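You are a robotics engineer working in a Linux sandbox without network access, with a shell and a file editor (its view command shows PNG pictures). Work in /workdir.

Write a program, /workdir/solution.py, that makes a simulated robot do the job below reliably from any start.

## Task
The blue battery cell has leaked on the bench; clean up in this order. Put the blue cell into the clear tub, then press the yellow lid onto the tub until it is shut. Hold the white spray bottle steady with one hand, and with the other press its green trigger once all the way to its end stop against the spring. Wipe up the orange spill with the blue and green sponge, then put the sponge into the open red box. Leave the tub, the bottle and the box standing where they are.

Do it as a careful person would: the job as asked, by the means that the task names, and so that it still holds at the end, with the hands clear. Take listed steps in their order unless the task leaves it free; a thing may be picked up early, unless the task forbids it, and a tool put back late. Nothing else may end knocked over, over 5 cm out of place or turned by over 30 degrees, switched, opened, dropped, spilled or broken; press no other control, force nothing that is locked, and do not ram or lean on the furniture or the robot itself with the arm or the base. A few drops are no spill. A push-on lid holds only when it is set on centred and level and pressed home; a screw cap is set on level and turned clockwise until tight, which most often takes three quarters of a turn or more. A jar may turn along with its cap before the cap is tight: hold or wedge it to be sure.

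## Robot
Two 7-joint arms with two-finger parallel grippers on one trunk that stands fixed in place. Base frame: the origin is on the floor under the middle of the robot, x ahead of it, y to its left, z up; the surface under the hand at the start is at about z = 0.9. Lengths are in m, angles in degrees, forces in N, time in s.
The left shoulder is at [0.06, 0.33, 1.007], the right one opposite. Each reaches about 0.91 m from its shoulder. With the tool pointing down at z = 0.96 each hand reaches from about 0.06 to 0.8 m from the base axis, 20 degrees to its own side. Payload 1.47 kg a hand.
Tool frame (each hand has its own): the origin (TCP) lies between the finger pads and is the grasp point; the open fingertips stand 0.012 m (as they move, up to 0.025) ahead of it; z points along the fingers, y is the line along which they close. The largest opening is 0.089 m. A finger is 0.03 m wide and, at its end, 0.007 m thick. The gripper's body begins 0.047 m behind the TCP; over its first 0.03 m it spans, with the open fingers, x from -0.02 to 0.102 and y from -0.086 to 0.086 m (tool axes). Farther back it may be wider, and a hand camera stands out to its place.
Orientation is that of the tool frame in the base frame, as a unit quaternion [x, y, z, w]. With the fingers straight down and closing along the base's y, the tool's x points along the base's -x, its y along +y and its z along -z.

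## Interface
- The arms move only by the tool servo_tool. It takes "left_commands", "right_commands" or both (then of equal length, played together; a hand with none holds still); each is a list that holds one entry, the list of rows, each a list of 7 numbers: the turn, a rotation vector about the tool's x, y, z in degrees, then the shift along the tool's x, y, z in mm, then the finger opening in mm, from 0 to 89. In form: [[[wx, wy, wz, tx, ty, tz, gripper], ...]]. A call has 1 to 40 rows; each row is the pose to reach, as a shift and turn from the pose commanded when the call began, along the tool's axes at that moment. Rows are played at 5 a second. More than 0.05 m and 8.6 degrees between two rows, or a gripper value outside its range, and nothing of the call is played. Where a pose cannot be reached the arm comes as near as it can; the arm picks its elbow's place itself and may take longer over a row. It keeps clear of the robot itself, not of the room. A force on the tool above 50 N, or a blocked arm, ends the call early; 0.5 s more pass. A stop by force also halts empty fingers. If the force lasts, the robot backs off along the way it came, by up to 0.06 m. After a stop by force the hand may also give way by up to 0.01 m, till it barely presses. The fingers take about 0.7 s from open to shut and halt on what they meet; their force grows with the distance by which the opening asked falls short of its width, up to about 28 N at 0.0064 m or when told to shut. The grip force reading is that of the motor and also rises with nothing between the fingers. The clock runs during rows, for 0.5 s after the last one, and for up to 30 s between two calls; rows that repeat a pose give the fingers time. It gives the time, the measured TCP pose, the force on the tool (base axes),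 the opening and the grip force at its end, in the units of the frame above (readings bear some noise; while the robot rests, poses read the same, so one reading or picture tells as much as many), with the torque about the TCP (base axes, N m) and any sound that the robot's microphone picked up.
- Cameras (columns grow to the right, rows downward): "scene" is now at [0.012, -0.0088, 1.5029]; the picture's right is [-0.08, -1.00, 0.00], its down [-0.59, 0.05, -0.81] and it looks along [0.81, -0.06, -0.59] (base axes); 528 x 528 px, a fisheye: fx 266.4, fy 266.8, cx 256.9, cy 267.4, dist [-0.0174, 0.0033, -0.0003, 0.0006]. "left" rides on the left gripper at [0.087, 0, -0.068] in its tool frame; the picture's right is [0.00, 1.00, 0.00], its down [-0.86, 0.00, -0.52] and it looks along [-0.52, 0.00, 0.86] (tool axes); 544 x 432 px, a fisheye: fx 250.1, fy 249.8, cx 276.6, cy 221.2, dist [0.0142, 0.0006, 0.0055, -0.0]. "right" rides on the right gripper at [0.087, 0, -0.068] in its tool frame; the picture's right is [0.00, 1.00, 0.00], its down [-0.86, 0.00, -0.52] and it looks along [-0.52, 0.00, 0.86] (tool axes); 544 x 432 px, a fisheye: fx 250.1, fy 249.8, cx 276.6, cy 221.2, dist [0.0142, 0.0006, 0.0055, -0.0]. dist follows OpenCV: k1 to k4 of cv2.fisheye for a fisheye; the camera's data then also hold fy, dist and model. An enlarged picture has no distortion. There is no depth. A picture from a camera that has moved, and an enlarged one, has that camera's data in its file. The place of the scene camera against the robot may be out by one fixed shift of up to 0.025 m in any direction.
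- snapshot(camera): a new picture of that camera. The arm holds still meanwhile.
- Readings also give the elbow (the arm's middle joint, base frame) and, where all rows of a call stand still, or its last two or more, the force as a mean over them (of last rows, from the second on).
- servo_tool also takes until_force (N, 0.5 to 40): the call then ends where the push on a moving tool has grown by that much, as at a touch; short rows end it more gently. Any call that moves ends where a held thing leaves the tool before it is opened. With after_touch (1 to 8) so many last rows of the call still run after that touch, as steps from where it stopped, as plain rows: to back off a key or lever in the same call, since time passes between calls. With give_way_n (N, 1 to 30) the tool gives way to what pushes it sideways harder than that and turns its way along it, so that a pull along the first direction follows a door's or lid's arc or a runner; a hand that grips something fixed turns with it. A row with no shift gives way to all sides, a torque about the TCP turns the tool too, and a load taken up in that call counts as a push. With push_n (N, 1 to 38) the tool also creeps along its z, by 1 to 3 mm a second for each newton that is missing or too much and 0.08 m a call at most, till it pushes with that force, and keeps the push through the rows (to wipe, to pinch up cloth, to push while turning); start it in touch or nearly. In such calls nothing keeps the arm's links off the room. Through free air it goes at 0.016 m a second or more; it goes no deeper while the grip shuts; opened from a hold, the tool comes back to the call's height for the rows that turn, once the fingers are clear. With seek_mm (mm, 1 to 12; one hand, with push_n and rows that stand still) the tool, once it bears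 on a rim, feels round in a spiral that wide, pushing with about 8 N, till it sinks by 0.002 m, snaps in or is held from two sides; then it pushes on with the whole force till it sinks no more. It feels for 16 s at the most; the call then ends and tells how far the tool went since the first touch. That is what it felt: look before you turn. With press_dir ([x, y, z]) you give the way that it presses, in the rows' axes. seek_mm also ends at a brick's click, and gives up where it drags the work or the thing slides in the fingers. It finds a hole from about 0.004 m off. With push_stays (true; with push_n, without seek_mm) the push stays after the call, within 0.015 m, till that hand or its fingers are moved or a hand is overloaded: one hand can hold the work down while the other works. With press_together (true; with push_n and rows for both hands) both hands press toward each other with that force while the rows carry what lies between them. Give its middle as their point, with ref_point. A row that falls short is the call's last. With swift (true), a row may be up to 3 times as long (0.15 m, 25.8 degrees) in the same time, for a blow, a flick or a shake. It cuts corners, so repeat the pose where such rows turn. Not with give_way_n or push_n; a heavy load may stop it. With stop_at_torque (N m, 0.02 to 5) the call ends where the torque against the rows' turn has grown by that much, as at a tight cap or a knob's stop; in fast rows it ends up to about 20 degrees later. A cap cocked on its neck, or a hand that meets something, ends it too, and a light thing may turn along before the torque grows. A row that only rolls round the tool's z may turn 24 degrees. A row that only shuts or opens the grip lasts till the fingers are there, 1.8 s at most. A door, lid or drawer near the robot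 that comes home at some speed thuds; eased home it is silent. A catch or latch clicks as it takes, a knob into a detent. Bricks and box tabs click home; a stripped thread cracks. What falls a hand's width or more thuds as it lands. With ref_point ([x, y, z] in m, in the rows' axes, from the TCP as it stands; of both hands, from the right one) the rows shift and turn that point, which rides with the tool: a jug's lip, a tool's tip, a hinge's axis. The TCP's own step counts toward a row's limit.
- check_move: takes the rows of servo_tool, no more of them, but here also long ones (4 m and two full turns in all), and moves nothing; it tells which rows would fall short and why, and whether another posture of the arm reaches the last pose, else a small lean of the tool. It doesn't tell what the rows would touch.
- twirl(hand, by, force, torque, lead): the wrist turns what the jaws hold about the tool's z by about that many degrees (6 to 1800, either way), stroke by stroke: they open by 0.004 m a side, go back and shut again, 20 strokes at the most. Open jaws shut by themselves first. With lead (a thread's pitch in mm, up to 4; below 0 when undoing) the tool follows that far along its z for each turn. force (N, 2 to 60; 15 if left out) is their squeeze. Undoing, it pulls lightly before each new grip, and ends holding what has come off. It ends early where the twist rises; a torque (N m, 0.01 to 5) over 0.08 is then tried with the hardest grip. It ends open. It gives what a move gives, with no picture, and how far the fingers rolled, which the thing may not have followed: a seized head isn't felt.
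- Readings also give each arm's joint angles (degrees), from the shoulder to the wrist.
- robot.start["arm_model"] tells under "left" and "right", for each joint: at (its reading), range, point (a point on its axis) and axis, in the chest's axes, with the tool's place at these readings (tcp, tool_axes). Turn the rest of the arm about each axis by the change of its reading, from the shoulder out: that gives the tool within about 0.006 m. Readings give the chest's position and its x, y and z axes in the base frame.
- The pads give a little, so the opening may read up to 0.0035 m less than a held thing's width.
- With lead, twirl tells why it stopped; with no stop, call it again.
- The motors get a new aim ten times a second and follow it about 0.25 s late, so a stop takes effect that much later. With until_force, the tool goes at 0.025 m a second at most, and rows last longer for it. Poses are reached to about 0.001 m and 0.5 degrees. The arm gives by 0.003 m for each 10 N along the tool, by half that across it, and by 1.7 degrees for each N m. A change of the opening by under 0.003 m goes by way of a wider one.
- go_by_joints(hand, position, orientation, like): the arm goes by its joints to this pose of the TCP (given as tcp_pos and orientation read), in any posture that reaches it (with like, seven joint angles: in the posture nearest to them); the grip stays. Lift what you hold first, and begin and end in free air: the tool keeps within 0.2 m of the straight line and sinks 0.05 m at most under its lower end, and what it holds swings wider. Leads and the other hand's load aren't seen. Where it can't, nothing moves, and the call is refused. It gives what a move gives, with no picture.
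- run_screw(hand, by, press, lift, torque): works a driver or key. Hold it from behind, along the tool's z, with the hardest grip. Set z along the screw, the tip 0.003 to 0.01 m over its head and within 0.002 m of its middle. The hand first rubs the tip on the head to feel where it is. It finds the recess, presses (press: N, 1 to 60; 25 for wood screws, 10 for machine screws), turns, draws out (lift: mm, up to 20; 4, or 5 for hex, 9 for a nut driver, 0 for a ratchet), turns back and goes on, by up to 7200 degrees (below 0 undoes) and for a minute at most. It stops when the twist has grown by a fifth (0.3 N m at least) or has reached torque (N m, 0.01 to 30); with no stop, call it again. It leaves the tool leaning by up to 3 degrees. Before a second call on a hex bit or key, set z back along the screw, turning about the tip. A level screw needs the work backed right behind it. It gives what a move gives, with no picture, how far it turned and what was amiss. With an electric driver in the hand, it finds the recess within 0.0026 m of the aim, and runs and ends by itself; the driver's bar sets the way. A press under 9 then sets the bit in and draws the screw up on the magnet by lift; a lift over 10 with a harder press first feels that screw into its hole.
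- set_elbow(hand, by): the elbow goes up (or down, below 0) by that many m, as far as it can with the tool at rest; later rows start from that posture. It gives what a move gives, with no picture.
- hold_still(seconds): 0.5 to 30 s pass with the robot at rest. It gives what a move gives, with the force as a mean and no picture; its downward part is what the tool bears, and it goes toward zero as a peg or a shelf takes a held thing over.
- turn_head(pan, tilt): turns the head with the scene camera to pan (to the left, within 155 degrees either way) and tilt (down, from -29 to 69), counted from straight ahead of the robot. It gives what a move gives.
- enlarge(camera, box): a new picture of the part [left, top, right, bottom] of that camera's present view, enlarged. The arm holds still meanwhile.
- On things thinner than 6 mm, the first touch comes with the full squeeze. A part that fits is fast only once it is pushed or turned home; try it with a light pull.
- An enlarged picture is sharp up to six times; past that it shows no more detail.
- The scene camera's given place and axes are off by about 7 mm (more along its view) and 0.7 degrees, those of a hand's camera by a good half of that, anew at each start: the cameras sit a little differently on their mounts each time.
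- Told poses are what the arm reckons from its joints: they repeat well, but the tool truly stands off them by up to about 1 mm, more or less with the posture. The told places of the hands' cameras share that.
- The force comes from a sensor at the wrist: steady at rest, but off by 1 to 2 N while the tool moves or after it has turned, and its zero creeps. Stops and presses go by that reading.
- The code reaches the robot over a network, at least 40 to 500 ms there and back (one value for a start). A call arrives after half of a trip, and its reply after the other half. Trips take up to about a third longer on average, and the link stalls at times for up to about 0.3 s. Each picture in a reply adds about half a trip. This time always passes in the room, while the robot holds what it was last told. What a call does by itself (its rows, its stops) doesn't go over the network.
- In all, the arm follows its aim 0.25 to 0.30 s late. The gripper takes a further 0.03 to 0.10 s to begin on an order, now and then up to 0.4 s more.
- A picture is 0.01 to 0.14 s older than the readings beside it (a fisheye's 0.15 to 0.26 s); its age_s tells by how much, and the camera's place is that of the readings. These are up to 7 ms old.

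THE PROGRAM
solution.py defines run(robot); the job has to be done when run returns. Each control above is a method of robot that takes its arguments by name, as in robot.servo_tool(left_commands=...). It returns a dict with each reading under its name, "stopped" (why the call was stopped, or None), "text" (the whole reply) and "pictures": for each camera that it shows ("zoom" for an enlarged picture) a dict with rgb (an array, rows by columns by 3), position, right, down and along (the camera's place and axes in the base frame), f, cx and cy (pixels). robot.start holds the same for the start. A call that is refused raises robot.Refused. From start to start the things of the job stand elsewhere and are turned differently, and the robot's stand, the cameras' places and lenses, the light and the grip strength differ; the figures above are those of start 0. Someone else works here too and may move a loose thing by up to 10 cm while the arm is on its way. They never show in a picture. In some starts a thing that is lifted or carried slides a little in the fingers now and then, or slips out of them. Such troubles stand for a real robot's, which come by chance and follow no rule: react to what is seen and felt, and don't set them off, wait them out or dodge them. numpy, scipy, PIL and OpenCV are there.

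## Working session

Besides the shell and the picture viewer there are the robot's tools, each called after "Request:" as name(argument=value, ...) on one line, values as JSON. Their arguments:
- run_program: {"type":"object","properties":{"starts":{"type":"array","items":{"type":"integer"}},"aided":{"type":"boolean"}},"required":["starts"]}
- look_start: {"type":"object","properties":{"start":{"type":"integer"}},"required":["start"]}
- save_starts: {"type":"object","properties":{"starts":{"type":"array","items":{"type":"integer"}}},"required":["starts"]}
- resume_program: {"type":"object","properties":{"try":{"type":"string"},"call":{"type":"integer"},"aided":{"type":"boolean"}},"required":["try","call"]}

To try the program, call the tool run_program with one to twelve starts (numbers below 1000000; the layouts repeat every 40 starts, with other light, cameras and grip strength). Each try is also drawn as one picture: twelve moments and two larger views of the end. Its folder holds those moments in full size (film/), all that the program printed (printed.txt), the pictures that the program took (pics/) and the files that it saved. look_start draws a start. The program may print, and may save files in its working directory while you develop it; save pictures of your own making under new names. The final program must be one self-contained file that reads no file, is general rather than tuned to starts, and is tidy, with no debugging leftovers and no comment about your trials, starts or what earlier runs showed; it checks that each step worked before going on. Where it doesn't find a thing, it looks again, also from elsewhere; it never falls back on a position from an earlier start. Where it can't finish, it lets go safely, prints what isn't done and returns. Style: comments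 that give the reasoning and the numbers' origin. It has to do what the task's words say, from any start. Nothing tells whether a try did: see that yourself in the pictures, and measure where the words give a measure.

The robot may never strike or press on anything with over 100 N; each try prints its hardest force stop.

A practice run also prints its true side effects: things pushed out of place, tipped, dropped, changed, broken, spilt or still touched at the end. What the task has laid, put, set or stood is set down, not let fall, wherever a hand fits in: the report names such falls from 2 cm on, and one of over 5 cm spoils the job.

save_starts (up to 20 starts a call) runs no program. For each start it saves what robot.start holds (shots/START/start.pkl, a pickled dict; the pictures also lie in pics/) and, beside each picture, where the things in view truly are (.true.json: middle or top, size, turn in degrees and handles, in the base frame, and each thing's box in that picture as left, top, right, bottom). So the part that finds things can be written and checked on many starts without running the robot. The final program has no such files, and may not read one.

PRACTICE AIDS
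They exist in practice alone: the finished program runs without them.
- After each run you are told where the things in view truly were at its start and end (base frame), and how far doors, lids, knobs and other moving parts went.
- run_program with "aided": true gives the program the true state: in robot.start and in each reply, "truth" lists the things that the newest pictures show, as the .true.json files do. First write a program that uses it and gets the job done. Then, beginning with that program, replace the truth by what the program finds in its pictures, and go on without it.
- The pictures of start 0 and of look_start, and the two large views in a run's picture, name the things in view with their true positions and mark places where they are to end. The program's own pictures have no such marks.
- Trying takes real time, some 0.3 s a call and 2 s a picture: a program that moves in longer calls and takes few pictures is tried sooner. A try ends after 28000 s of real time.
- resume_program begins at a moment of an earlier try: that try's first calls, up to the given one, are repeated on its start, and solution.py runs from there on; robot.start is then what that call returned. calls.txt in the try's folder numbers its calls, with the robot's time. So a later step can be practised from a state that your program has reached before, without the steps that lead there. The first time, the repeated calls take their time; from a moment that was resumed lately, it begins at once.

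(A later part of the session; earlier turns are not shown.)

```bash
cd /workdir && cat src/p00_head.py src/p10_geom.py src/p20_world.py
```

```text
"""Clean up after a leaked battery cell: tub the cell, shut the tub, spray, wipe, bin the sponge."""
import cv2
import numpy as np
from scipy import ndimage
from scipy.optimize import least_squares
from scipy.sparse.csgraph import dijkstra
from scipy.spatial.transform import Rotation


class Trouble(Exception):
    """A step did not go as planned; the message says what was seen or felt."""


class Refusal(Trouble):
    """The robot refused a call, and nothing moved."""


# ---------------------------------------------------------------- geometry

UP = np.array([0.0, 0.0, 1.0])
HANDS = ("left", "right")
OTHER = {"left": "right", "right": "left"}


def unit(v):
    v = np.asarray(v, float)
    return v / np.linalg.norm(v, axis=-1, keepdims=True)


def heading(az):
    """Level unit vector at an azimuth in degrees."""
    a = np.radians(az)
    return np.stack([np.cos(a), np.sin(a), 0.0 * a], -1)


def azimuth(v):
    v = np.asarray(v, float)
    return np.degrees(np.arctan2(v[..., 1], v[..., 0]))


def wrap(deg, period=360.0):
    return (deg + period / 2) % period - period / 2


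def at_height(p, z):
    return np.array([p[0], p[1], z])


def turn(axis, deg):
    """Rotation matrices about axis 0, 1 or 2, for one angle or an array of them."""
    a = np.radians(np.asarray(deg, float))
    i, j = (axis + 1) % 3, (axis + 2) % 3
    R = np.zeros(a.shape + (3, 3))
    R[..., axis, axis] = 1
    R[..., i, i] = R[..., j, j] = np.cos(a)
    R[..., j, i] = np.sin(a)
    R[..., i, j] = -np.sin(a)
    return R


def tool(az, tilt=0.0, roll=0.0):
    """Tool axes with the fingers leaning from straight down toward az. At roll 0 they close
    level and the camera hangs on the near, lower side; at roll 180 it rides on top."""
    return turn(2, az) @ turn(1, 180.0 - np.asarray(tilt, float)) @ turn(2, roll)


def apply(R, v):
    return np.einsum("...ij,...j->...i", R, v)


def grid(*axes):
    """Every combination of the given values, as one flat array per axis."""
    return [g.ravel() for g in np.meshgrid(*[np.asarray(a, float) for a in axes], indexing="ij")]


# ---------------------------------------------------------------- the arms

# The fingertips swing on 55 mm links: 12 mm ahead of the TCP when open, 25 mm at most.
def tip_ahead(opening):
    return -0.030 + np.sqrt(0.055 ** 2 - (opening / 2 - 0.009) ** 2)


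class Arm:
    """Kinematics of one arm, taken from the robot's own arm model. Joint angles are in degrees.
    Joints 1, 3, 5 and 7 roll about the stretched arm, joints 2, 4 and 6 bend it."""

    def __init__(self, model, chest):
        points, axes = np.array(model["point"]), unit(model["axis"])
        tcp = np.array(model["tcp"])
        for i, angle in enumerate(model["at"]):      # undo the readings: the arm stands straight up
            R = Rotation.from_rotvec(-angle * axes[i], degrees=True).as_matrix()
            points[i + 1:] = (points[i + 1:] - points[i]) @ R.T + points[i]
            axes[i + 1:] = axes[i + 1:] @ R.T
            tcp = R @ (tcp - points[i]) + points[i]
        self.shoulder = points[0] + chest
        self.sign = np.sign(axes.sum(1))
        self.upper, self.fore = points[3] - points[0], points[5] - points[3]
        self.wrist = tcp - points[5]
        self.low, self.high = np.array(model["range"]).T

    def frames(self, q):
        """Places and axes of the upper arm, the forearm, the wrist and the tool."""
        q = np.asarray(q, float) * self.sign
        R3 = turn(2, q[..., 0]) @ turn(1, q[..., 1]) @ turn(2, q[..., 2])
        elbow = self.shoulder + R3 @ self.upper
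        R4 = R3 @ turn(1, q[..., 3])
        wrist = elbow + R4 @ self.fore
        R6 = R4 @ turn(2, q[..., 4]) @ turn(1, q[..., 5])
        return [(self.shoulder + 0 * elbow, R3), (elbow, R4), (wrist, R6),
                (wrist + R6 @ self.wrist, R6 @ turn(2, q[..., 6] + 180))]

    def pose(self, q):
        return self.frames(q)[3]

    def solve(self, p, R, q7, bend, flip):
        """Joint angles (NaN where there are none) for TCP poses. Joint 7 fixes the elbow's
        place; bend and flip (+1 or -1) pick the branch at the wrist and at the shoulder."""
        R6 = R @ turn(2, -self.sign[6] * q7 - 180)
        reach = p - R6 @ self.wrist - self.shoulder
        a, b = np.linalg.norm(self.upper), np.linalg.norm(self.fore)
        straight = np.arctan2(self.upper[0], self.upper[2]) - np.arctan2(self.fore[0], self.fore[2])
        with np.errstate(invalid="ignore"):
            q4 = np.degrees(straight + np.arccos(((reach ** 2).sum(-1) - a * a - b * b) / (2 * a * b)))
            v4 = turn(1, -q4) @ self.upper + self.fore
            v6 = apply(np.swapaxes(R6, -1, -2), reach)
            q6 = np.degrees(bend * np.arccos(v4[..., 2] / np.hypot(v6[..., 0], v6[..., 2]))
                            - np.arctan2(v6[..., 0], v6[..., 2]))
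        q5 = azimuth(v4) - azimuth(apply(turn(1, q6), v6))
        R3 = R6 @ turn(1, -q6) @ turn(2, -q5) @ turn(1, -q4)
        q1 = np.degrees(np.arctan2(flip * R3[..., 1, 2], flip * R3[..., 0, 2]))
        q2 = flip * np.degrees(np.arccos(np.clip(R3[..., 2, 2], -1, 1)))
        q3 = np.degrees(np.arctan2(flip * R3[..., 2, 1], -flip * R3[..., 2, 0]))
        q = np.stack([q1, q2, q3, q4, q5, q6, self.sign[6] * q7 + 0 * q1], -1) * self.sign
        return wrap(q - 90.0 * (np.arange(7) == 3)) + 90.0 * (np.arange(7) == 3)

    def spare_reach(self, p, R):
        """How much farther the wrist could go, with joint 7 turned to the best, before the arm is nearly straight."""
        line = p - self.wrist[2] * R[..., 2] - self.shoulder
        along = (line * R[..., 2]).sum(-1)
        beside = np.linalg.norm(np.cross(line, R[..., 2]), axis=-1) - abs(self.wrist[0])
        return np.linalg.norm(self.upper) + np.linalg.norm(self.fore) - 0.007 - np.hypot(along, beside)

    def slack(self, q):
        """Degrees left to the nearest joint end; -1 where there is no solution."""
        return np.nan_to_num(np.minimum(q - self.low, self.high - q).min(-1), nan=-1.0)

    def follow(self, q, p, R):
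        """The postures that least joint motion takes from q to the nearby poses p, R, as the
        servo does, and the miss in m (a radian counts as 0.3 m)."""
        q = np.array(q, float)
        for step in range(7):
            f = self.frames(q)
            miss = np.concatenate([p - f[3][0], 0.3 * Rotation.from_matrix(
                R @ np.swapaxes(f[3][1], -1, -2)).as_rotvec()], -1)
            if step == 6 or np.abs(miss).max() < 2e-4:
                return q, np.linalg.norm(miss, axis=-1)
            axes = np.stack([UP + 0 * f[0][0], turn(2, q[..., 0] * self.sign[0])[..., 1], f[0][1][..., 2],
                             f[1][1][..., 1], f[1][1][..., 2], f[2][1][..., 1], f[2][1][..., 2]], -2)
            axes = axes * self.sign[:, None]
            arms = f[3][0][..., None, :] - np.stack([f[i][0] for i in (0, 0, 0, 1, 2, 2, 3)], -2)
            J = np.concatenate([np.cross(axes, arms), 0.3 * axes], -1)
            gram = np.swapaxes(J, -1, -2) @ J + 2e-5 * np.eye(6)
            q += np.clip(np.degrees((J @ np.linalg.solve(gram, miss[..., None]))[..., 0]), -20, 20)

# ---------------------------------------------------------------- room for the arms

def hand_spheres(opening):
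    """Spheres (x, y, z, radius) that cover the hand, in tool axes, the finger plates first. The
    body and the camera get 5 mm to spare, the fingers none, since they come close to things."""
    tip, y = tip_ahead(opening), opening / 2
    plates = [(0.0115, y + 0.0035, tip - 0.0035, 0.0035), (0.0105, y + 0.0045, tip - 0.018, 0.005),
              (0.0105, y + 0.0045, tip - 0.033, 0.005)]
    links = [(0.010, y + 0.010, tip - 0.048, 0.008), (0.006, y + 0.019, tip - 0.064, 0.011)]
    sides = [(0, 0.044 + y / 2, -0.080, 0.016), (0, 0.030, -0.070, 0.027), (0, 0.021, -0.103, 0.038)]
    middle = [(0, 0, -0.070, 0.027), (0, 0, -0.140, 0.049), (0, 0, -0.185, 0.052),
              (0.092, 0, -0.079, 0.026), (0.062, 0, -0.106, 0.016)]
    return np.array([(a * x, b * y, z, r) for x, y, z, r in plates + links for a in (1, -1) for b in (1, -1)]
                    + [(x, b * y, z, r) for x, y, z, r in sides for b in (1, -1)] + middle)


# Spheres round the upper arm, the forearm and the wrist, fitted to their outlines plus 1 cm.
LINK_SPHERES = [np.array([(0, 0, 0.10, 0.11), (0, 0, 0.20, 0.07)]),
                np.array([(0, 0, 0, 0.095), (-0.04, 0, 0.06, 0.095), (-0.0775, 0, 0.13, 0.07),
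                          (-0.0775, 0, 0.20, 0.06), (-0.0775, 0, 0.27, 0.07)]),
                np.array([(0, 0, 0, 0.072), (-0.076, 0, -0.003, 0.068)])]
NO_LOAD = np.zeros((0, 4))


def placed(spheres, p, R):
    """Spheres given in a frame, as (..., n, 4) in the base frame."""
    centres = p[..., None, :] + spheres[:, :3] @ np.swapaxes(R, -1, -2)
    return np.concatenate([centres, np.broadcast_to(spheres[:, 3:], centres.shape[:-1] + (1,))], -1)


def gap(a, b):
    """Least distance between two sets of spheres."""
    p, q = a[..., :3], b[..., :3]
    square = (p * p).sum(-1)[..., :, None] + (q * q).sum(-1)[..., None, :] - 2 * p @ np.swapaxes(q, -1, -2)
    return (np.sqrt(np.abs(square)) - a[..., :, None, 3] - b[..., None, :, 3]).min((-1, -2))


class Solid:
    """A block with rounded upright edges (so also a cylinder); with a wall it is a tube."""

    def __init__(self, centre, axes, half, corner=0.0, wall=0.0):
        self.centre, self.axes, self.half = np.asarray(centre, float), axes, np.asarray(half, float)
        self.corner, self.wall = corner, wall

    def distance(self, P):
        q = np.abs((P - self.centre) @ self.axes) - self.half
        x, y, z = q[..., 0] + self.corner, q[..., 1] + self.corner, q[..., 2]
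        side = np.hypot(np.maximum(x, 0), np.maximum(y, 0)) + np.minimum(np.maximum(x, y), 0) - self.corner
        if self.wall:
            side = np.abs(side + self.wall / 2) - self.wall / 2
        return np.hypot(np.maximum(side, 0), np.maximum(z, 0)) + np.minimum(np.maximum(side, z), 0)

    def moved(self, p, R=np.eye(3)):
        return Solid(p + R @ self.centre, R @ self.axes, self.half, self.corner, self.wall)

    def outline(self):
        """Points round the lower and the upper face."""
        way = heading(np.arange(7.5, 360, 15) if self.corner else np.arange(45, 360, 90))
        rim = np.sign(way) * (self.half - self.corner) + self.corner * way
        return self.centre + np.vstack([rim - self.half[2] * UP, rim + self.half[2] * UP]) @ self.axes.T


def block(x, y, z, corner=0.0, wall=0.0):
    """A solid from its extents; a single number stands for that much to either side."""
    low, high = np.array([(-e, e) if np.isscalar(e) else e for e in (x, y, z)]).T
    return Solid((low + high) / 2, np.eye(3), (high - low) / 2, corner, wall)


def drum(radius, z, wall=0.0):
    return block(radius, radius, z, radius, wall)


class Planner:
    """Finds postures and ways that keep clear of the named obstacles and of the robot itself."""

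    def __init__(self, rig):
        self.rig = rig
        self.obstacles = {}
        self.random = np.random.default_rng(0)
        # The head's pole, the unseen room behind, the plate that carries the arms, and their feet.
        self.trunk = [drum(0.045, (0, 1.6)), block((-2, -0.32), 2, (0, 3)), block(0.16, 0.45, (0, 0.76))]
        self.trunk += [drum(0.07, (-1, 0.05)).moved(arm.shoulder) for arm in rig.arms.values()]

    def room(self, spheres, skip=(), more=()):
        """Least distance from the spheres to the obstacles."""
        solids = [s for name, group in self.obstacles.items() if name not in skip for s in group]
        sets = spheres.reshape(-1, *spheres.shape[-2:])
        middle = sets[..., :3].mean(1)
        size = (np.linalg.norm(sets[..., :3] - middle[:, None], axis=-1) + sets[..., 3]).max(1)
        room = np.ones(len(sets))
        for solid in solids + list(more):
            d = solid.distance(middle) - size      # beyond 5 cm this bound will do
            near = d < np.minimum(room, 0.05)
            d[near] = (solid.distance(sets[near, :, :3]) - sets[near, :, 3]).min(1)
            room = np.minimum(room, d)
        return room.reshape(spheres.shape[:-2])

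    def body(self, hand, q, opening, load=NO_LOAD):
        """Spheres of the three links and of the hand with its load."""
        frames = self.rig.arms[hand].frames(q)
        return ([placed(s, *f) for s, f in zip(LINK_SPHERES, frames)]
                + [placed(np.vstack([hand_spheres(opening), load]), *frames[3])])

    def standing(self, hand):
        """Spheres of an arm as it stands now."""
        return np.concatenate(self.body(hand, self.rig.joints(hand), self.rig.opening[hand]))

    def hand_room(self, p, R, opening, load=NO_LOAD, skip=(), other=None):
        """Room round a hand; skip names what its fingers and its load may touch."""
        own = hand_spheres(opening)
        near, rest = placed(np.vstack([own[:12], load]), p, R), placed(own[12:], p, R)
        d = np.minimum(self.room(near, skip, self.trunk), self.room(rest, (), self.trunk))
        return d if other is None else np.minimum(d, gap(np.concatenate([near, rest], -2), other))

    def arm_room(self, hand, q, other):
        upper, fore, wrist, fist = self.body(hand, q, 0.089)
        fist = fist[..., -11:, :]
        links = np.concatenate([fore, wrist], -2)
        d = np.minimum(self.room(upper[..., 1:, :], (), self.trunk[:1]), self.room(links, (), self.trunk))
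        if other is not None:
            d = np.minimum(d, gap(np.concatenate([upper, links], -2), other))
        # The spheres are generous, so the arm may come 15 mm into its own.
        folded = np.minimum(gap(np.concatenate([wrist, fist], -2), upper), gap(fist, fore[..., :4, :]))
        return np.minimum(d, folded + 0.015)

    def postures(self, hand, p, R):
        """All postures, 12 degrees of joint 7 apart, for each of the poses: pose index, angles."""
        q7, bend, flip = grid(np.arange(-162, 163, 12), (-1, 1), (-1, 1))
        arm = self.rig.arms[hand]
        q = arm.solve(p[:, None], R[:, None], q7, bend, flip)
        index, branch = np.nonzero(arm.slack(q) > 6)
        return index, q[index, branch]

    def strain(self, hand, q, room):
        """How awkward a posture is: little room, a joint near its end, a straight or low elbow, a
        wrist that is straight or bent the unusual way."""
        arm = self.rig.arms[hand]
        return (np.maximum(0, 1 - room / 0.04) ** 2 + np.maximum(0, 1 - arm.slack(q) / 30) ** 2
                + np.maximum(0, 1 - (q[..., 3] - 23) / 25) ** 2 + np.clip(1 - q[..., 5] / 35, 0, 1.2)
                + 2 * np.maximum(0, 1.15 - arm.frames(q)[1][0][..., 2]))

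    def reach(self, hand, poses, opening, cost=0.0, load=NO_LOAD, skip=(), other="standing", keep=4, tries=250):
        """Picks among candidates, each a short run of straight moves. poses lists the run's
        (places, axes), the hardest to reach first. Gives (cost, candidate, postures along the
        run) for the best few."""
        arm = self.rig.arms[hand]
        other = self.standing(OTHER[hand]) if isinstance(other, str) else other
        count = max(max(np.size(p) // 3, np.size(R) // 9) for p, R in poses)
        poses = [(np.broadcast_to(p, (count, 3)), np.broadcast_to(R, (count, 3, 3))) for p, R in poses]
        cost = np.broadcast_to(cost, count).astype(float)
        alive, room = np.nonzero(np.isfinite(cost))[0], np.ones(count)
        for p, R in poses:
            alive = alive[arm.spare_reach(p[alive], R[alive]) > -0.005]
            room[alive] = np.minimum(room[alive], self.hand_room(p[alive], R[alive], opening, load, skip, other))
            alive = alive[room[alive] > 0]
        cost += np.maximum(0, 1 - room / 0.02) ** 2
        alive = alive[np.argsort(cost[alive], kind="stable")]
        found = []
        for chunk in np.split(alive, range(tries, len(alive), tries)):
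            if len(chunk) and (len(found) < keep or cost[chunk[0]] < found[0][0] - 0.6):
                found += self._runs(hand, [(p[chunk], R[chunk]) for p, R in poses], cost[chunk], chunk, other, keep)
                found.sort(key=lambda f: f[0])
        return found[:keep]

    def _runs(self, hand, poses, cost, names, other, keep):
        arm = self.rig.arms[hand]
        index, q = self.postures(hand, *poses[0])
        if not len(q):
            return []
        room = self.arm_room(hand, q, other)
        travel = np.linalg.norm(q - self.rig.joints(hand), axis=-1) / 500
        rank = np.where(room > 0, cost[index] + travel + self.strain(hand, q, room), np.inf)
        best = np.argsort(rank)[:400 + 4 * keep]
        best = best[np.isfinite(rank[best])]
        index, q, travel = index[best], q[best], travel[best]
        worst, run = self.strain(hand, q, room[best]), [q]
        for (p0, R0), (p1, R1) in zip(poses, poses[1:]):
            if not len(q):
                return []
            steps = int(np.linalg.norm(p1 - p0, axis=-1).max() / 0.06) + 1
            swing = Rotation.from_matrix(np.swapaxes(R0[index], -1, -2) @ R1[index]).as_rotvec()
            for s in np.arange(1, steps + 1) / steps:
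                before = q
                q, miss = arm.follow(q, (p0 + s * (p1 - p0))[index], R0[index] @ Rotation.from_rotvec(s * swing).as_matrix())
                room = self.arm_room(hand, q, other)
                fine = (miss < 5e-4) & (room > 0) & (arm.slack(q) > 4) & (np.abs(q - before).max(-1) < 45)
                worst = np.where(fine, np.maximum(worst, self.strain(hand, q, room)), np.inf)
            run.append(q)
        total, found = cost[index] + travel + worst, {}
        for i in np.argsort(total):
            if np.isfinite(total[i]) and len(found) < keep:      # one posture of each kind per candidate
                kind = (index[i], *(q[i, [0, 4, 5]] // (120, 180, 180)))
                found.setdefault(kind, (total[i], names[index[i]], [q[i] for q in run]))
        return list(found.values())

    def way(self, hand, goal, load, bench):
        """Postures between which the joints can go straight to the goal: the shortest way through
        random postures, each leg checked only when it is wanted. None if there is no way. A load
        stays over the bench if it can, since what falls to the floor is out of reach."""
        arm, opening = self.rig.arms[hand], self.rig.opening[hand]
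        other = self.standing(OTHER[hand])

        def room(q):
            p, R = arm.pose(q)
            d = np.minimum(self.hand_room(p, R, opening, load, (), other), self.arm_room(hand, q, other))
            return np.minimum(d, bench.inside(p + R @ load[:, :3].mean(0)) / 3) if len(load) and bench and margin > 0.01 else d

        def passable(a, b):
            q = np.linspace(nodes[a], nodes[b], int(np.abs(nodes[a] - nodes[b]).max() / 2.5) + 3)
            p = arm.pose(q)[0]
            wanted = np.minimum(ends[0] + 0.1 * np.linalg.norm(p - tips[0], axis=1),
                                ends[1] + 0.1 * np.linalg.norm(p - tips[1], axis=1)) - 0.003
            return bool(np.all(room(q) > np.minimum(wanted, margin)))

        nodes, margin = np.array([self.rig.joints(hand), goal]), 0.02
        ends, tips = room(nodes), arm.pose(nodes)[0]
        if passable(0, 1):
            return [goal]
        for spread, margin in ((15, 0.02), (35, 0.015), (60, 0.008)):
            # Raised and drawn-back copies of both ends are the likeliest stops; the rest is random.
            p, R = arm.pose(nodes[:2])
            shifts = [0.06 * UP, 0.14 * UP, 0.25 * UP, -0.07 * R[:, :, 2], 0.1 * (UP - R[:, :, 2])]
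            eased = np.vstack([arm.follow(nodes[:2], p + shift, R)[0] for shift in shifts])
            pairs = eased[self.random.integers(len(eased), size=(2, 400))]
            share = self.random.random((400, 1))
            extra = np.vstack([eased, share * pairs[0] + (1 - share) * pairs[1] + self.random.normal(0, spread, (400, 7))])
            extra = extra[(arm.slack(extra) > 5) & (room(extra) > margin)]
            nodes = np.vstack([nodes[:2], extra[:130]])
            length = np.linalg.norm((nodes[:, None] - nodes) * [1, 1, 1, 1, 0.6, 0.6, 0.4], axis=-1) + 25
            checked = set()
            for _ in range(350):
                total, before = dijkstra(length, indices=0, return_predecessors=True)
                if not np.isfinite(total[1]):
                    break
                chain = [1]
                while chain[0] != 0:
                    chain.insert(0, before[chain[0]])
                for a, b in zip(chain, chain[1:]):
                    if (a, b) not in checked and not passable(a, b):
                        length[a, b] = length[b, a] = 0      # no edge
                        break
                    checked.add((a, b))
                else:
                    return list(nodes[chain[1:]])
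        return None
```

```bash
cd /workdir && cat src/p30_rig.py src/p40_things.py src/p45_bench.py src/p60_job.py
```

```text
# ---------------------------------------------------------------- driving the robot

class Rig:
    """The robot's controls, in base-frame poses, with the latest readings."""

    def __init__(self, robot):
        self.robot, self.state = robot, robot.start
        chest = np.array(robot.start["chest position"])
        self.arms = {h: Arm(robot.start["arm_model"][h], chest) for h in HANDS}
        self.opening = {h: min(0.089, robot.start[h + "_grip_width"]) for h in HANDS}
        self.aim = {h: self.pose(h) for h in HANDS}      # rows count from the commanded pose

    def call(self, name, **arguments):
        try:
            reply = getattr(self.robot, name)(**arguments)
        except self.robot.Refused as refusal:
            raise Refusal(f"{name} was refused: {refusal}") from None
        if "left_tcp_pos" in reply:
            self.state = reply
        return reply

    def pose(self, hand):
        return (np.array(self.state[hand + "_tcp_pos"]),
                Rotation.from_quat(self.state[hand + "_orientation"]).as_matrix())

    def joints(self, hand):
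        return np.array(self.state[hand + "_joint angles"])

    def force(self, hand):
        return np.array(self.state[hand + "_force"])

    def width(self, hand):
        return self.state[hand + "_grip_width"]

    def rows(self, poses, **options):
        """Plays up to 40 poses (place, axes, opening) per hand; tells why the call was stopped, if it was."""
        for hand, run in poses.items():
            p0, R0 = self.aim[hand]
            options[hand + "_commands"] = [[[*Rotation.from_matrix(R0.T @ R).as_rotvec(degrees=True).tolist(),
                                             *(1000 * R0.T @ (p - p0)).tolist(), float(np.clip(1000 * g, 0, 89))] for p, R, g in run]]
        reply = self.call("servo_tool", **options)
        for hand, run in poses.items():
            self.opening[hand] = run[-1][2]
            # After a stop or a row that fell short the robot counts from where the hand is.
            self.aim[hand] = self.pose(hand) if reply["stopped"] or "out of reach" in reply["text"] else run[-1][:2]
        return reply["stopped"]

    def glide(self, hand, *stops, opening=None, speed=0.15, rest=0, **options):
        """Straight moves through places or (place, axes), at five rows a second."""
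        p0, R0 = self.aim[hand]
        opening = self.opening[hand] if opening is None else opening
        poses = []
        for stop in stops:
            p1, R1 = stop if isinstance(stop, tuple) else (stop, R0)
            swing = Rotation.from_matrix(R0.T @ R1).as_rotvec()
            n = int(max(np.linalg.norm(p1 - p0) * 5 / speed, np.degrees(np.linalg.norm(swing)) / 7)) + 1
            poses += [(p0 + s * (p1 - p0), R0 @ Rotation.from_rotvec(s * swing).as_matrix(), opening)
                      for s in np.arange(1, n + 1) / n]
            p0, R0 = p1, R1
        poses += [(p0, R0, opening)] * rest
        for first in range(0, len(poses), 40):
            stopped = self.rows({hand: poses[first:first + 40]}, **options)
            if stopped:
                return stopped
        return None

    def move(self, hand, *stops, **options):
        """A glide that is expected to meet nothing."""
        stopped = self.glide(hand, *stops, **options)
        if stopped:
            raise Trouble(stopped)

    def fingers(self, hand, opening):
        """Sets the opening and waits for the fingers; gives the width that they came to."""
        self.rows({hand: [(*self.aim[hand], opening)]})
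        return self.width(hand)

    def swing(self, hand, goal):
        """Goes straight to a posture by the joints; tells whether the arm kept to that line. The
        robot picks the posture for a pose itself, and only from near by is its pick the one meant;
        hence pieces of 50 degrees. A piece that it refuses is played as rows."""
        arm, start = self.arms[hand], self.joints(hand)
        for q in np.linspace(start, goal, int(np.abs(goal - start).max() / 50) + 2)[1:]:
            p, R = arm.pose(q)
            try:
                stopped = self.call("go_by_joints", hand=hand, position=p.tolist(), like=q.tolist(),
                                    orientation=Rotation.from_matrix(R).as_quat().tolist())["stopped"]
                self.aim[hand] = self.pose(hand)
            except Refusal:
                stopped = self.glide(hand, *zip(*arm.pose(np.linspace(self.joints(hand), q, 6)[1:])), speed=0.2)
            if stopped:
                raise Trouble(stopped)
            if np.abs(self.joints(hand) - q).max() > 14 or np.linalg.norm(self.pose(hand)[0] - p) > 0.01:
                return False
        return True

# ---------------------------------------------------------------- the things

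BENCH = 0.9                 # height of the bench top, as given with the task
LID_RADIUS, LID_HEIGHT = 0.053, 0.0095
TUB_RADIUS, TUB_HEIGHT = 0.049, 0.082
SHUT_HEIGHT = 0.086         # the lid's top when it is home
FLOOR = 0.003               # thickness of the tub's and the box's floor
BOX_HINGE = np.array([0.0, 0.053, 0.062]), turn(0, 75)      # its lid stands open by 105 degrees

# Coloured parts of each thing in its own axes, measured on the things. The cell and the sponge,
# which may come to lie another way up, count from their middle, the others from their foot.
# The bottle counts from under its neck, with x toward the trigger.
PARTS = {
    "cell": [("blue", drum(0.009, 0.0325))],
    "tub": [("clear", drum(TUB_RADIUS, (0, TUB_HEIGHT), wall=0.003))],
    "lid": [("yellow", drum(LID_RADIUS, (0, LID_HEIGHT)))],
    "sponge": [("blue", block(0.045, 0.030, (-0.016, 0.007))), ("green", block(0.045, 0.030, (0.007, 0.016)))],
    "box": [("red", block(0.075, 0.050, (0, 0.060), wall=0.003)),
            ("red", block(0.077, (0, 0.104), (-0.004, 0)).moved(*BOX_HINGE)),
            ("metal", block(0.040, (0.050, 0.100), (-0.030, -0.004)).moved(*BOX_HINGE))],
    "bottle": [("label", block(0.051, 0.029, (0, 0.115), 0.024)), ("white", block(0.041, 0.026, (0.115, 0.145), 0.022)),
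               ("white", block(0.027, 0.020, (0.145, 0.170), 0.019)), ("white", drum(0.014, (0.170, 0.208))),
               ("green", drum(0.016, (0.208, 0.227))), ("white", drum(0.0105, (0.227, 0.240))),
               ("white", block((-0.041, 0.046), 0.012, (0.240, 0.271))), ("white", block((-0.041, -0.02), 0.012, (0.228, 0.240))),
               ("green", block((0.046, 0.060), 0.008, (0.251, 0.268))), ("green", block((0.037, 0.046), 0.007, (0.197, 0.240)))],
}


def balls(xs, ys, zs, radius):
    return np.column_stack([*grid(xs, ys, zs), np.full(len(xs) * len(ys) * len(zs), radius)])


def ring(radius, z=0.0, count=72):
    return radius * heading(np.arange(count) * 360 / count) + z * UP


# Spheres that fill what is carried. A squeezed sponge spreads at its ends, so its corners get 2 mm more.
FILLING = {
    "cell": balls([0], [0], np.linspace(-0.024, 0.024, 4), 0.0095),
    "lid": np.column_stack([np.vstack([ring(0.048, 0.005, 24), ring(0.025, 0.005, 8)]), np.full(32, 0.005)]),
    "sponge": np.vstack([balls([-0.029, 0, 0.029], [-0.014, 0.014], [0], 0.016),
                         balls([-0.041, 0.041], [-0.026, 0, 0.026], [-0.011, 0.011], 0.006)]),
}


class Thing:
    """A thing of the job at a place, with its axes."""

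    def __init__(self, name, p, R):
        self.name, self.p, self.R = name, np.asarray(p, float), R

    def parts(self):
        return [(colour, solid.moved(self.p, self.R)) for colour, solid in PARTS[self.name]]

    def solids(self):
        return [solid for _, solid in self.parts()]

    def middle(self):
        return self.p + {"bottle": 0.22, "tub": TUB_HEIGHT, "box": 0.06}.get(self.name, 0.0) * UP

    def turned(self, yaw):
        """The thing's axes after turns about the vertical."""
        return turn(2, yaw) @ self.R


class Bench:
    """The bench top: a rectangle with its middle, its axes and its half sides."""

    def __init__(self, middle, yaw, half):
        self.p, self.R, self.half = at_height(middle, BENCH), turn(2, yaw), np.asarray(half, float)

    def inside(self, P):
        """How far points lie within the nearest edge."""
        return (self.half - np.abs((P - self.p) @ self.R)[..., :2]).min(-1)

    def edge_spots(self, inset):
        """Spots along all edges, that far inside, and the azimuth that leads inward from each."""
        spots, inward = [], []
        for axis, side in ((0, -1), (0, 1), (1, -1), (1, 1)):
            out, length = side * self.R[:, axis], self.half[1 - axis] - 0.08
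            for t in np.arange(-length, length, 0.04):
                spots.append(self.p + (self.half[axis] - inset) * out + t * self.R[:, 1 - axis])
                inward.append(azimuth(-out))
        return np.array(spots), np.array(inward)

    def solids(self):
        """The top, 4 cm thick, and the frame and drawers under it, which stand 2 cm back."""
        x, y = self.half
        return [solid.moved(self.p, self.R) for solid in (block(x, y, (-0.04, 0)), block(x - 0.02, y, (-BENCH, -0.04)))]

# ---------------------------------------------------------------- looking, going, picking, putting

CAMERA = np.array([0.087, 0.0, -0.068])     # a hand's camera in its tool axes
OPEN = 0.089


class Job:
    """What the robot knows of the bench, and the moves that all steps share."""

    def __init__(self, robot):
        self.rig = Rig(robot)
        self.plan = Planner(self.rig)
        self.eyes = Eyes(self.rig)
        self.things, self.bench, self.spill, self.sprayed = {}, None, None, False
        self.held = dict.fromkeys(HANDS)      # per hand: the thing, in tool axes
        self.rest = {}
        # Till the bench has been seen, the hands stay over anything as tall as the bottle.
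        self.plan.obstacles["bench"] = [block((0.2, 2), 2, (0, BENCH + 0.3))]

    def note(self, thing):
        self.things[thing.name] = thing
        self.plan.obstacles[thing.name] = thing.solids()

    def load(self, hand):
        held = self.held[hand]
        return NO_LOAD if held is None else placed(FILLING[held.name], held.p, held.R)

    def holder(self, name):
        return next((hand for hand in HANDS if self.held[hand] and self.held[hand].name == name), None)

    def holds(self, hand):
        """The cell and the lid keep the fingers apart; the sponge, which gives, shows as 3 to 5 N of grip force."""
        name = self.held[hand].name
        low, high = {"cell": (0.012, 0.024), "lid": (0.004, 0.013), "sponge": (0.030, 0.065)}[name]
        return low < self.rig.width(hand) < high and self.rig.state[hand + "_finger_force"] > 1.0

    def check_hold(self, hand):
        if not self.holds(hand):
            raise Trouble(f"the {self.held[hand].name} is not in the fingers")

    def back_off(self, hand):
        """Takes a hand 6 cm up or back, whichever way has more room, unless it is in the open."""
        arm, (p, R) = self.rig.arms[hand], self.rig.pose(hand)
        ways = unit([UP, -R[:, 2], UP - R[:, 2], UP + unit(arm.shoulder - p)])
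        steps = p + np.array([0, 0.02, 0.04, 0.06])[:, None, None] * ways
        room = self.plan.hand_room(steps, np.broadcast_to(R, steps.shape + (3,)), self.rig.opening[hand], self.load(hand))
        if room[0, 0] < 0.03:
            score = np.minimum(room, 0.04).sum(0) - (arm.spare_reach(steps[-1], R) < 0) * 0.03
            self.rig.glide(hand, steps[-1, score.argmax()], until_force=12)

    def go(self, hand, found, what):
        """Goes to the last posture of the first of the found runs to which there is a way; gives
        that run's candidate. Where the arm strays from the way, it is planned anew from there."""
        for _, candidate, postures in found:
            for _ in range(3):
                way = self.plan.way(hand, postures[-1], self.load(hand), self.bench)
                if way is None:
                    break
                if all(self.rig.swing(hand, q) for q in way):
                    return candidate
        raise Trouble(f"the {hand} hand finds no way {what}")

    def park(self, hand):
        """Draws an arm back to its own side, out of the other's way and the head's view."""
        if hand not in self.rest:
            side = 1 if hand == "left" else -1
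            x, y, az = grid((0.16, 0.22, 0.28), (0.38, 0.44, 0.50), (-30, 0, 30, 60))
            places = np.column_stack([x, side * y, 0 * x + BENCH + 0.42])
            self.rest[hand] = self.plan.reach(hand, [(places, tool(side * az))], OPEN, 3 * (x - y), other=None)
        if not any(np.abs(self.rig.joints(hand) - postures[0]).max() < 15 for _, _, postures in self.rest[hand]):
            self.go(hand, self.rest[hand], "to its parking place")

    def parked(self, hand):
        """Spheres of an arm at its parking place."""
        return np.concatenate(self.plan.body(hand, self.rest[hand][0][2][0], OPEN))

    def alone(self, hand, poses, opening, cost=0.0, keep=1, **options):
        """Plans for one arm as if the other were parked."""
        return self.plan.reach(hand, poses, opening, cost, other=self.parked(OTHER[hand]), keep=keep, **options)

    def nearer(self, p):
        return min(HANDS, key=lambda hand: np.linalg.norm(p - self.rig.arms[hand].shoulder))

    def face(self, hand, target, distance=0.22, skip=(), unlike=()):
        """Sets a hand's camera over a point, as steeply as it can, and gives the picture. The point
        lies 20 degrees off the tool's z, or 5 past a load; the fingers begin at 45. unlike lists
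        tool axes from which the new ones should differ."""
        az, lean, roll = grid(np.arange(0, 360, 30), (1, 20, 35, 50), np.arange(0, 360, 30))
        sight = tool(az, lean, roll)
        R = sight @ turn(1, 5 if self.held[hand] else 20)
        line = target - np.linspace(0.03, distance, 8)[:, None] * sight[:, None, :, 2]
        hidden = self.plan.room(np.concatenate([line, np.full(line.shape[:2] + (1,), 0.015)], -1), ("bench", *skip)) < 0
        cost = lean / 40 + 3.0 * hidden
        for before in unlike:
            cost = cost + 1.5 * np.maximum(0, R[:, :, 0] @ before[:, 0] + 0.5)
        self.park(OTHER[hand])
        # An empty hand gets room to open there.
        load = self.load(hand) if self.held[hand] else hand_spheres(OPEN)[:20] + (0, 0, 0, 0.008)
        self.go(hand, self.plan.reach(hand, [(line[:, -1] - R @ CAMERA, R)], self.rig.opening[hand], cost, load), "to a viewpoint")
        return self.eyes.view(hand)

    def lookout(self):
        """Raises both hands over the near part of the bench; gives their pictures and the head's."""
        for hand in HANDS:
            p = self.rig.pose(hand)[0]
            if p[2] < BENCH + 0.38 and self.bench is None:
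                self.rig.move(hand, at_height(p, BENCH + 0.39))
        for hand in sorted(HANDS, key=lambda h: -abs(self.rig.pose(h)[0][1])):
            side = 1 if hand == "left" else -1
            x, az = grid((0.36, 0.30), (0, -15, 15))
            places = np.column_stack([x, 0 * x + side * 0.3, 0 * x + BENCH + 0.44])
            found = self.plan.reach(hand, [(places, tool(az))], self.rig.opening[hand], np.abs(az) / 30 - 5 * x, self.load(hand))
            self.go(hand, found, "to its lookout")
        return [self.eyes.view(hand) for hand in HANDS]

    def spot(self, name, views):
        """Finds a thing in these pictures and notes it; tells how far it is from where it was."""
        thing = locate(name, views, self)
        if thing is None:
            raise Trouble(f"the {name} is not where it was")
        shift = np.linalg.norm(thing.p - self.things[name].p)
        self.note(thing)
        return shift

    def inspect(self, name, hand=None, distance=0.22):
        """Looks at a thing from close by, and again if it has been moved out of the picture's middle."""
        for _ in range(3):
            target = self.things[name].middle()
            view = self.face(hand or self.nearer(target), target, distance, (name,))
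            if self.spot(name, [view]) < 0.04:
                break
        return view

    def approach(self, hand, name, runs, opening, skip):
        """runs(thing) offers runs of poses at a thing, and their costs. Goes to the last pose of
        the best. Someone may have moved the thing meanwhile, so it is looked at once more from
        there; gives the run as that look corrects it."""
        self.park(OTHER[hand])
        for _ in range(4):
            before = self.things[name]
            poses, cost = runs(before)
            i = self.go(hand, self.plan.reach(hand, poses, opening, cost, self.load(hand), skip), f"to the {name}")
            shift = self.spot(name, [self.eyes.view(hand)])
            if shift < 0.02 and np.trace(before.R.T @ self.things[name].R) > 2.95:      # 13 degrees
                return [(p[i], R[i]) for p, R in runs(self.things[name])[0]]
        raise Trouble(f"the {name} does not stay put")

    def take(self, hand, name, squeeze):
        """Shuts the fingers on a thing and notes how it lies in the hand."""
        thing, (p, R) = self.things[name], self.rig.pose(hand)
        self.rig.fingers(hand, squeeze)
        self.held[hand] = Thing(name, R.T @ (thing.p - p), R.T @ thing.R)
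        del self.plan.obstacles[name]

    def let_go(self, hand, opening):
        """Opens the fingers and notes the thing where they leave it."""
        held, (p, R) = self.held[hand], self.rig.pose(hand)
        self.rig.fingers(hand, opening)
        self.held[hand] = None
        self.note(Thing(held.name, p + R @ held.p, R @ held.R))

    def lower(self, hand, p, force=2.0, beyond=0.006):
        """Goes straight down to where the hand or its load should touch; tells whether it did."""
        self.rig.move(hand, p + 0.015 * UP, speed=0.06, rest=1)
        return bool(self.rig.glide(hand, p - beyond * UP, speed=0.012, until_force=force))


def first(found, what):
    if not found:
        raise Trouble(f"there is no {what}")
    return found[0]


def holding(held, p, R):
    """Tool poses that bring a held thing, given in tool axes, to the poses p, R."""
    R = R @ held.R.T
    return p - R @ held.p, R
```

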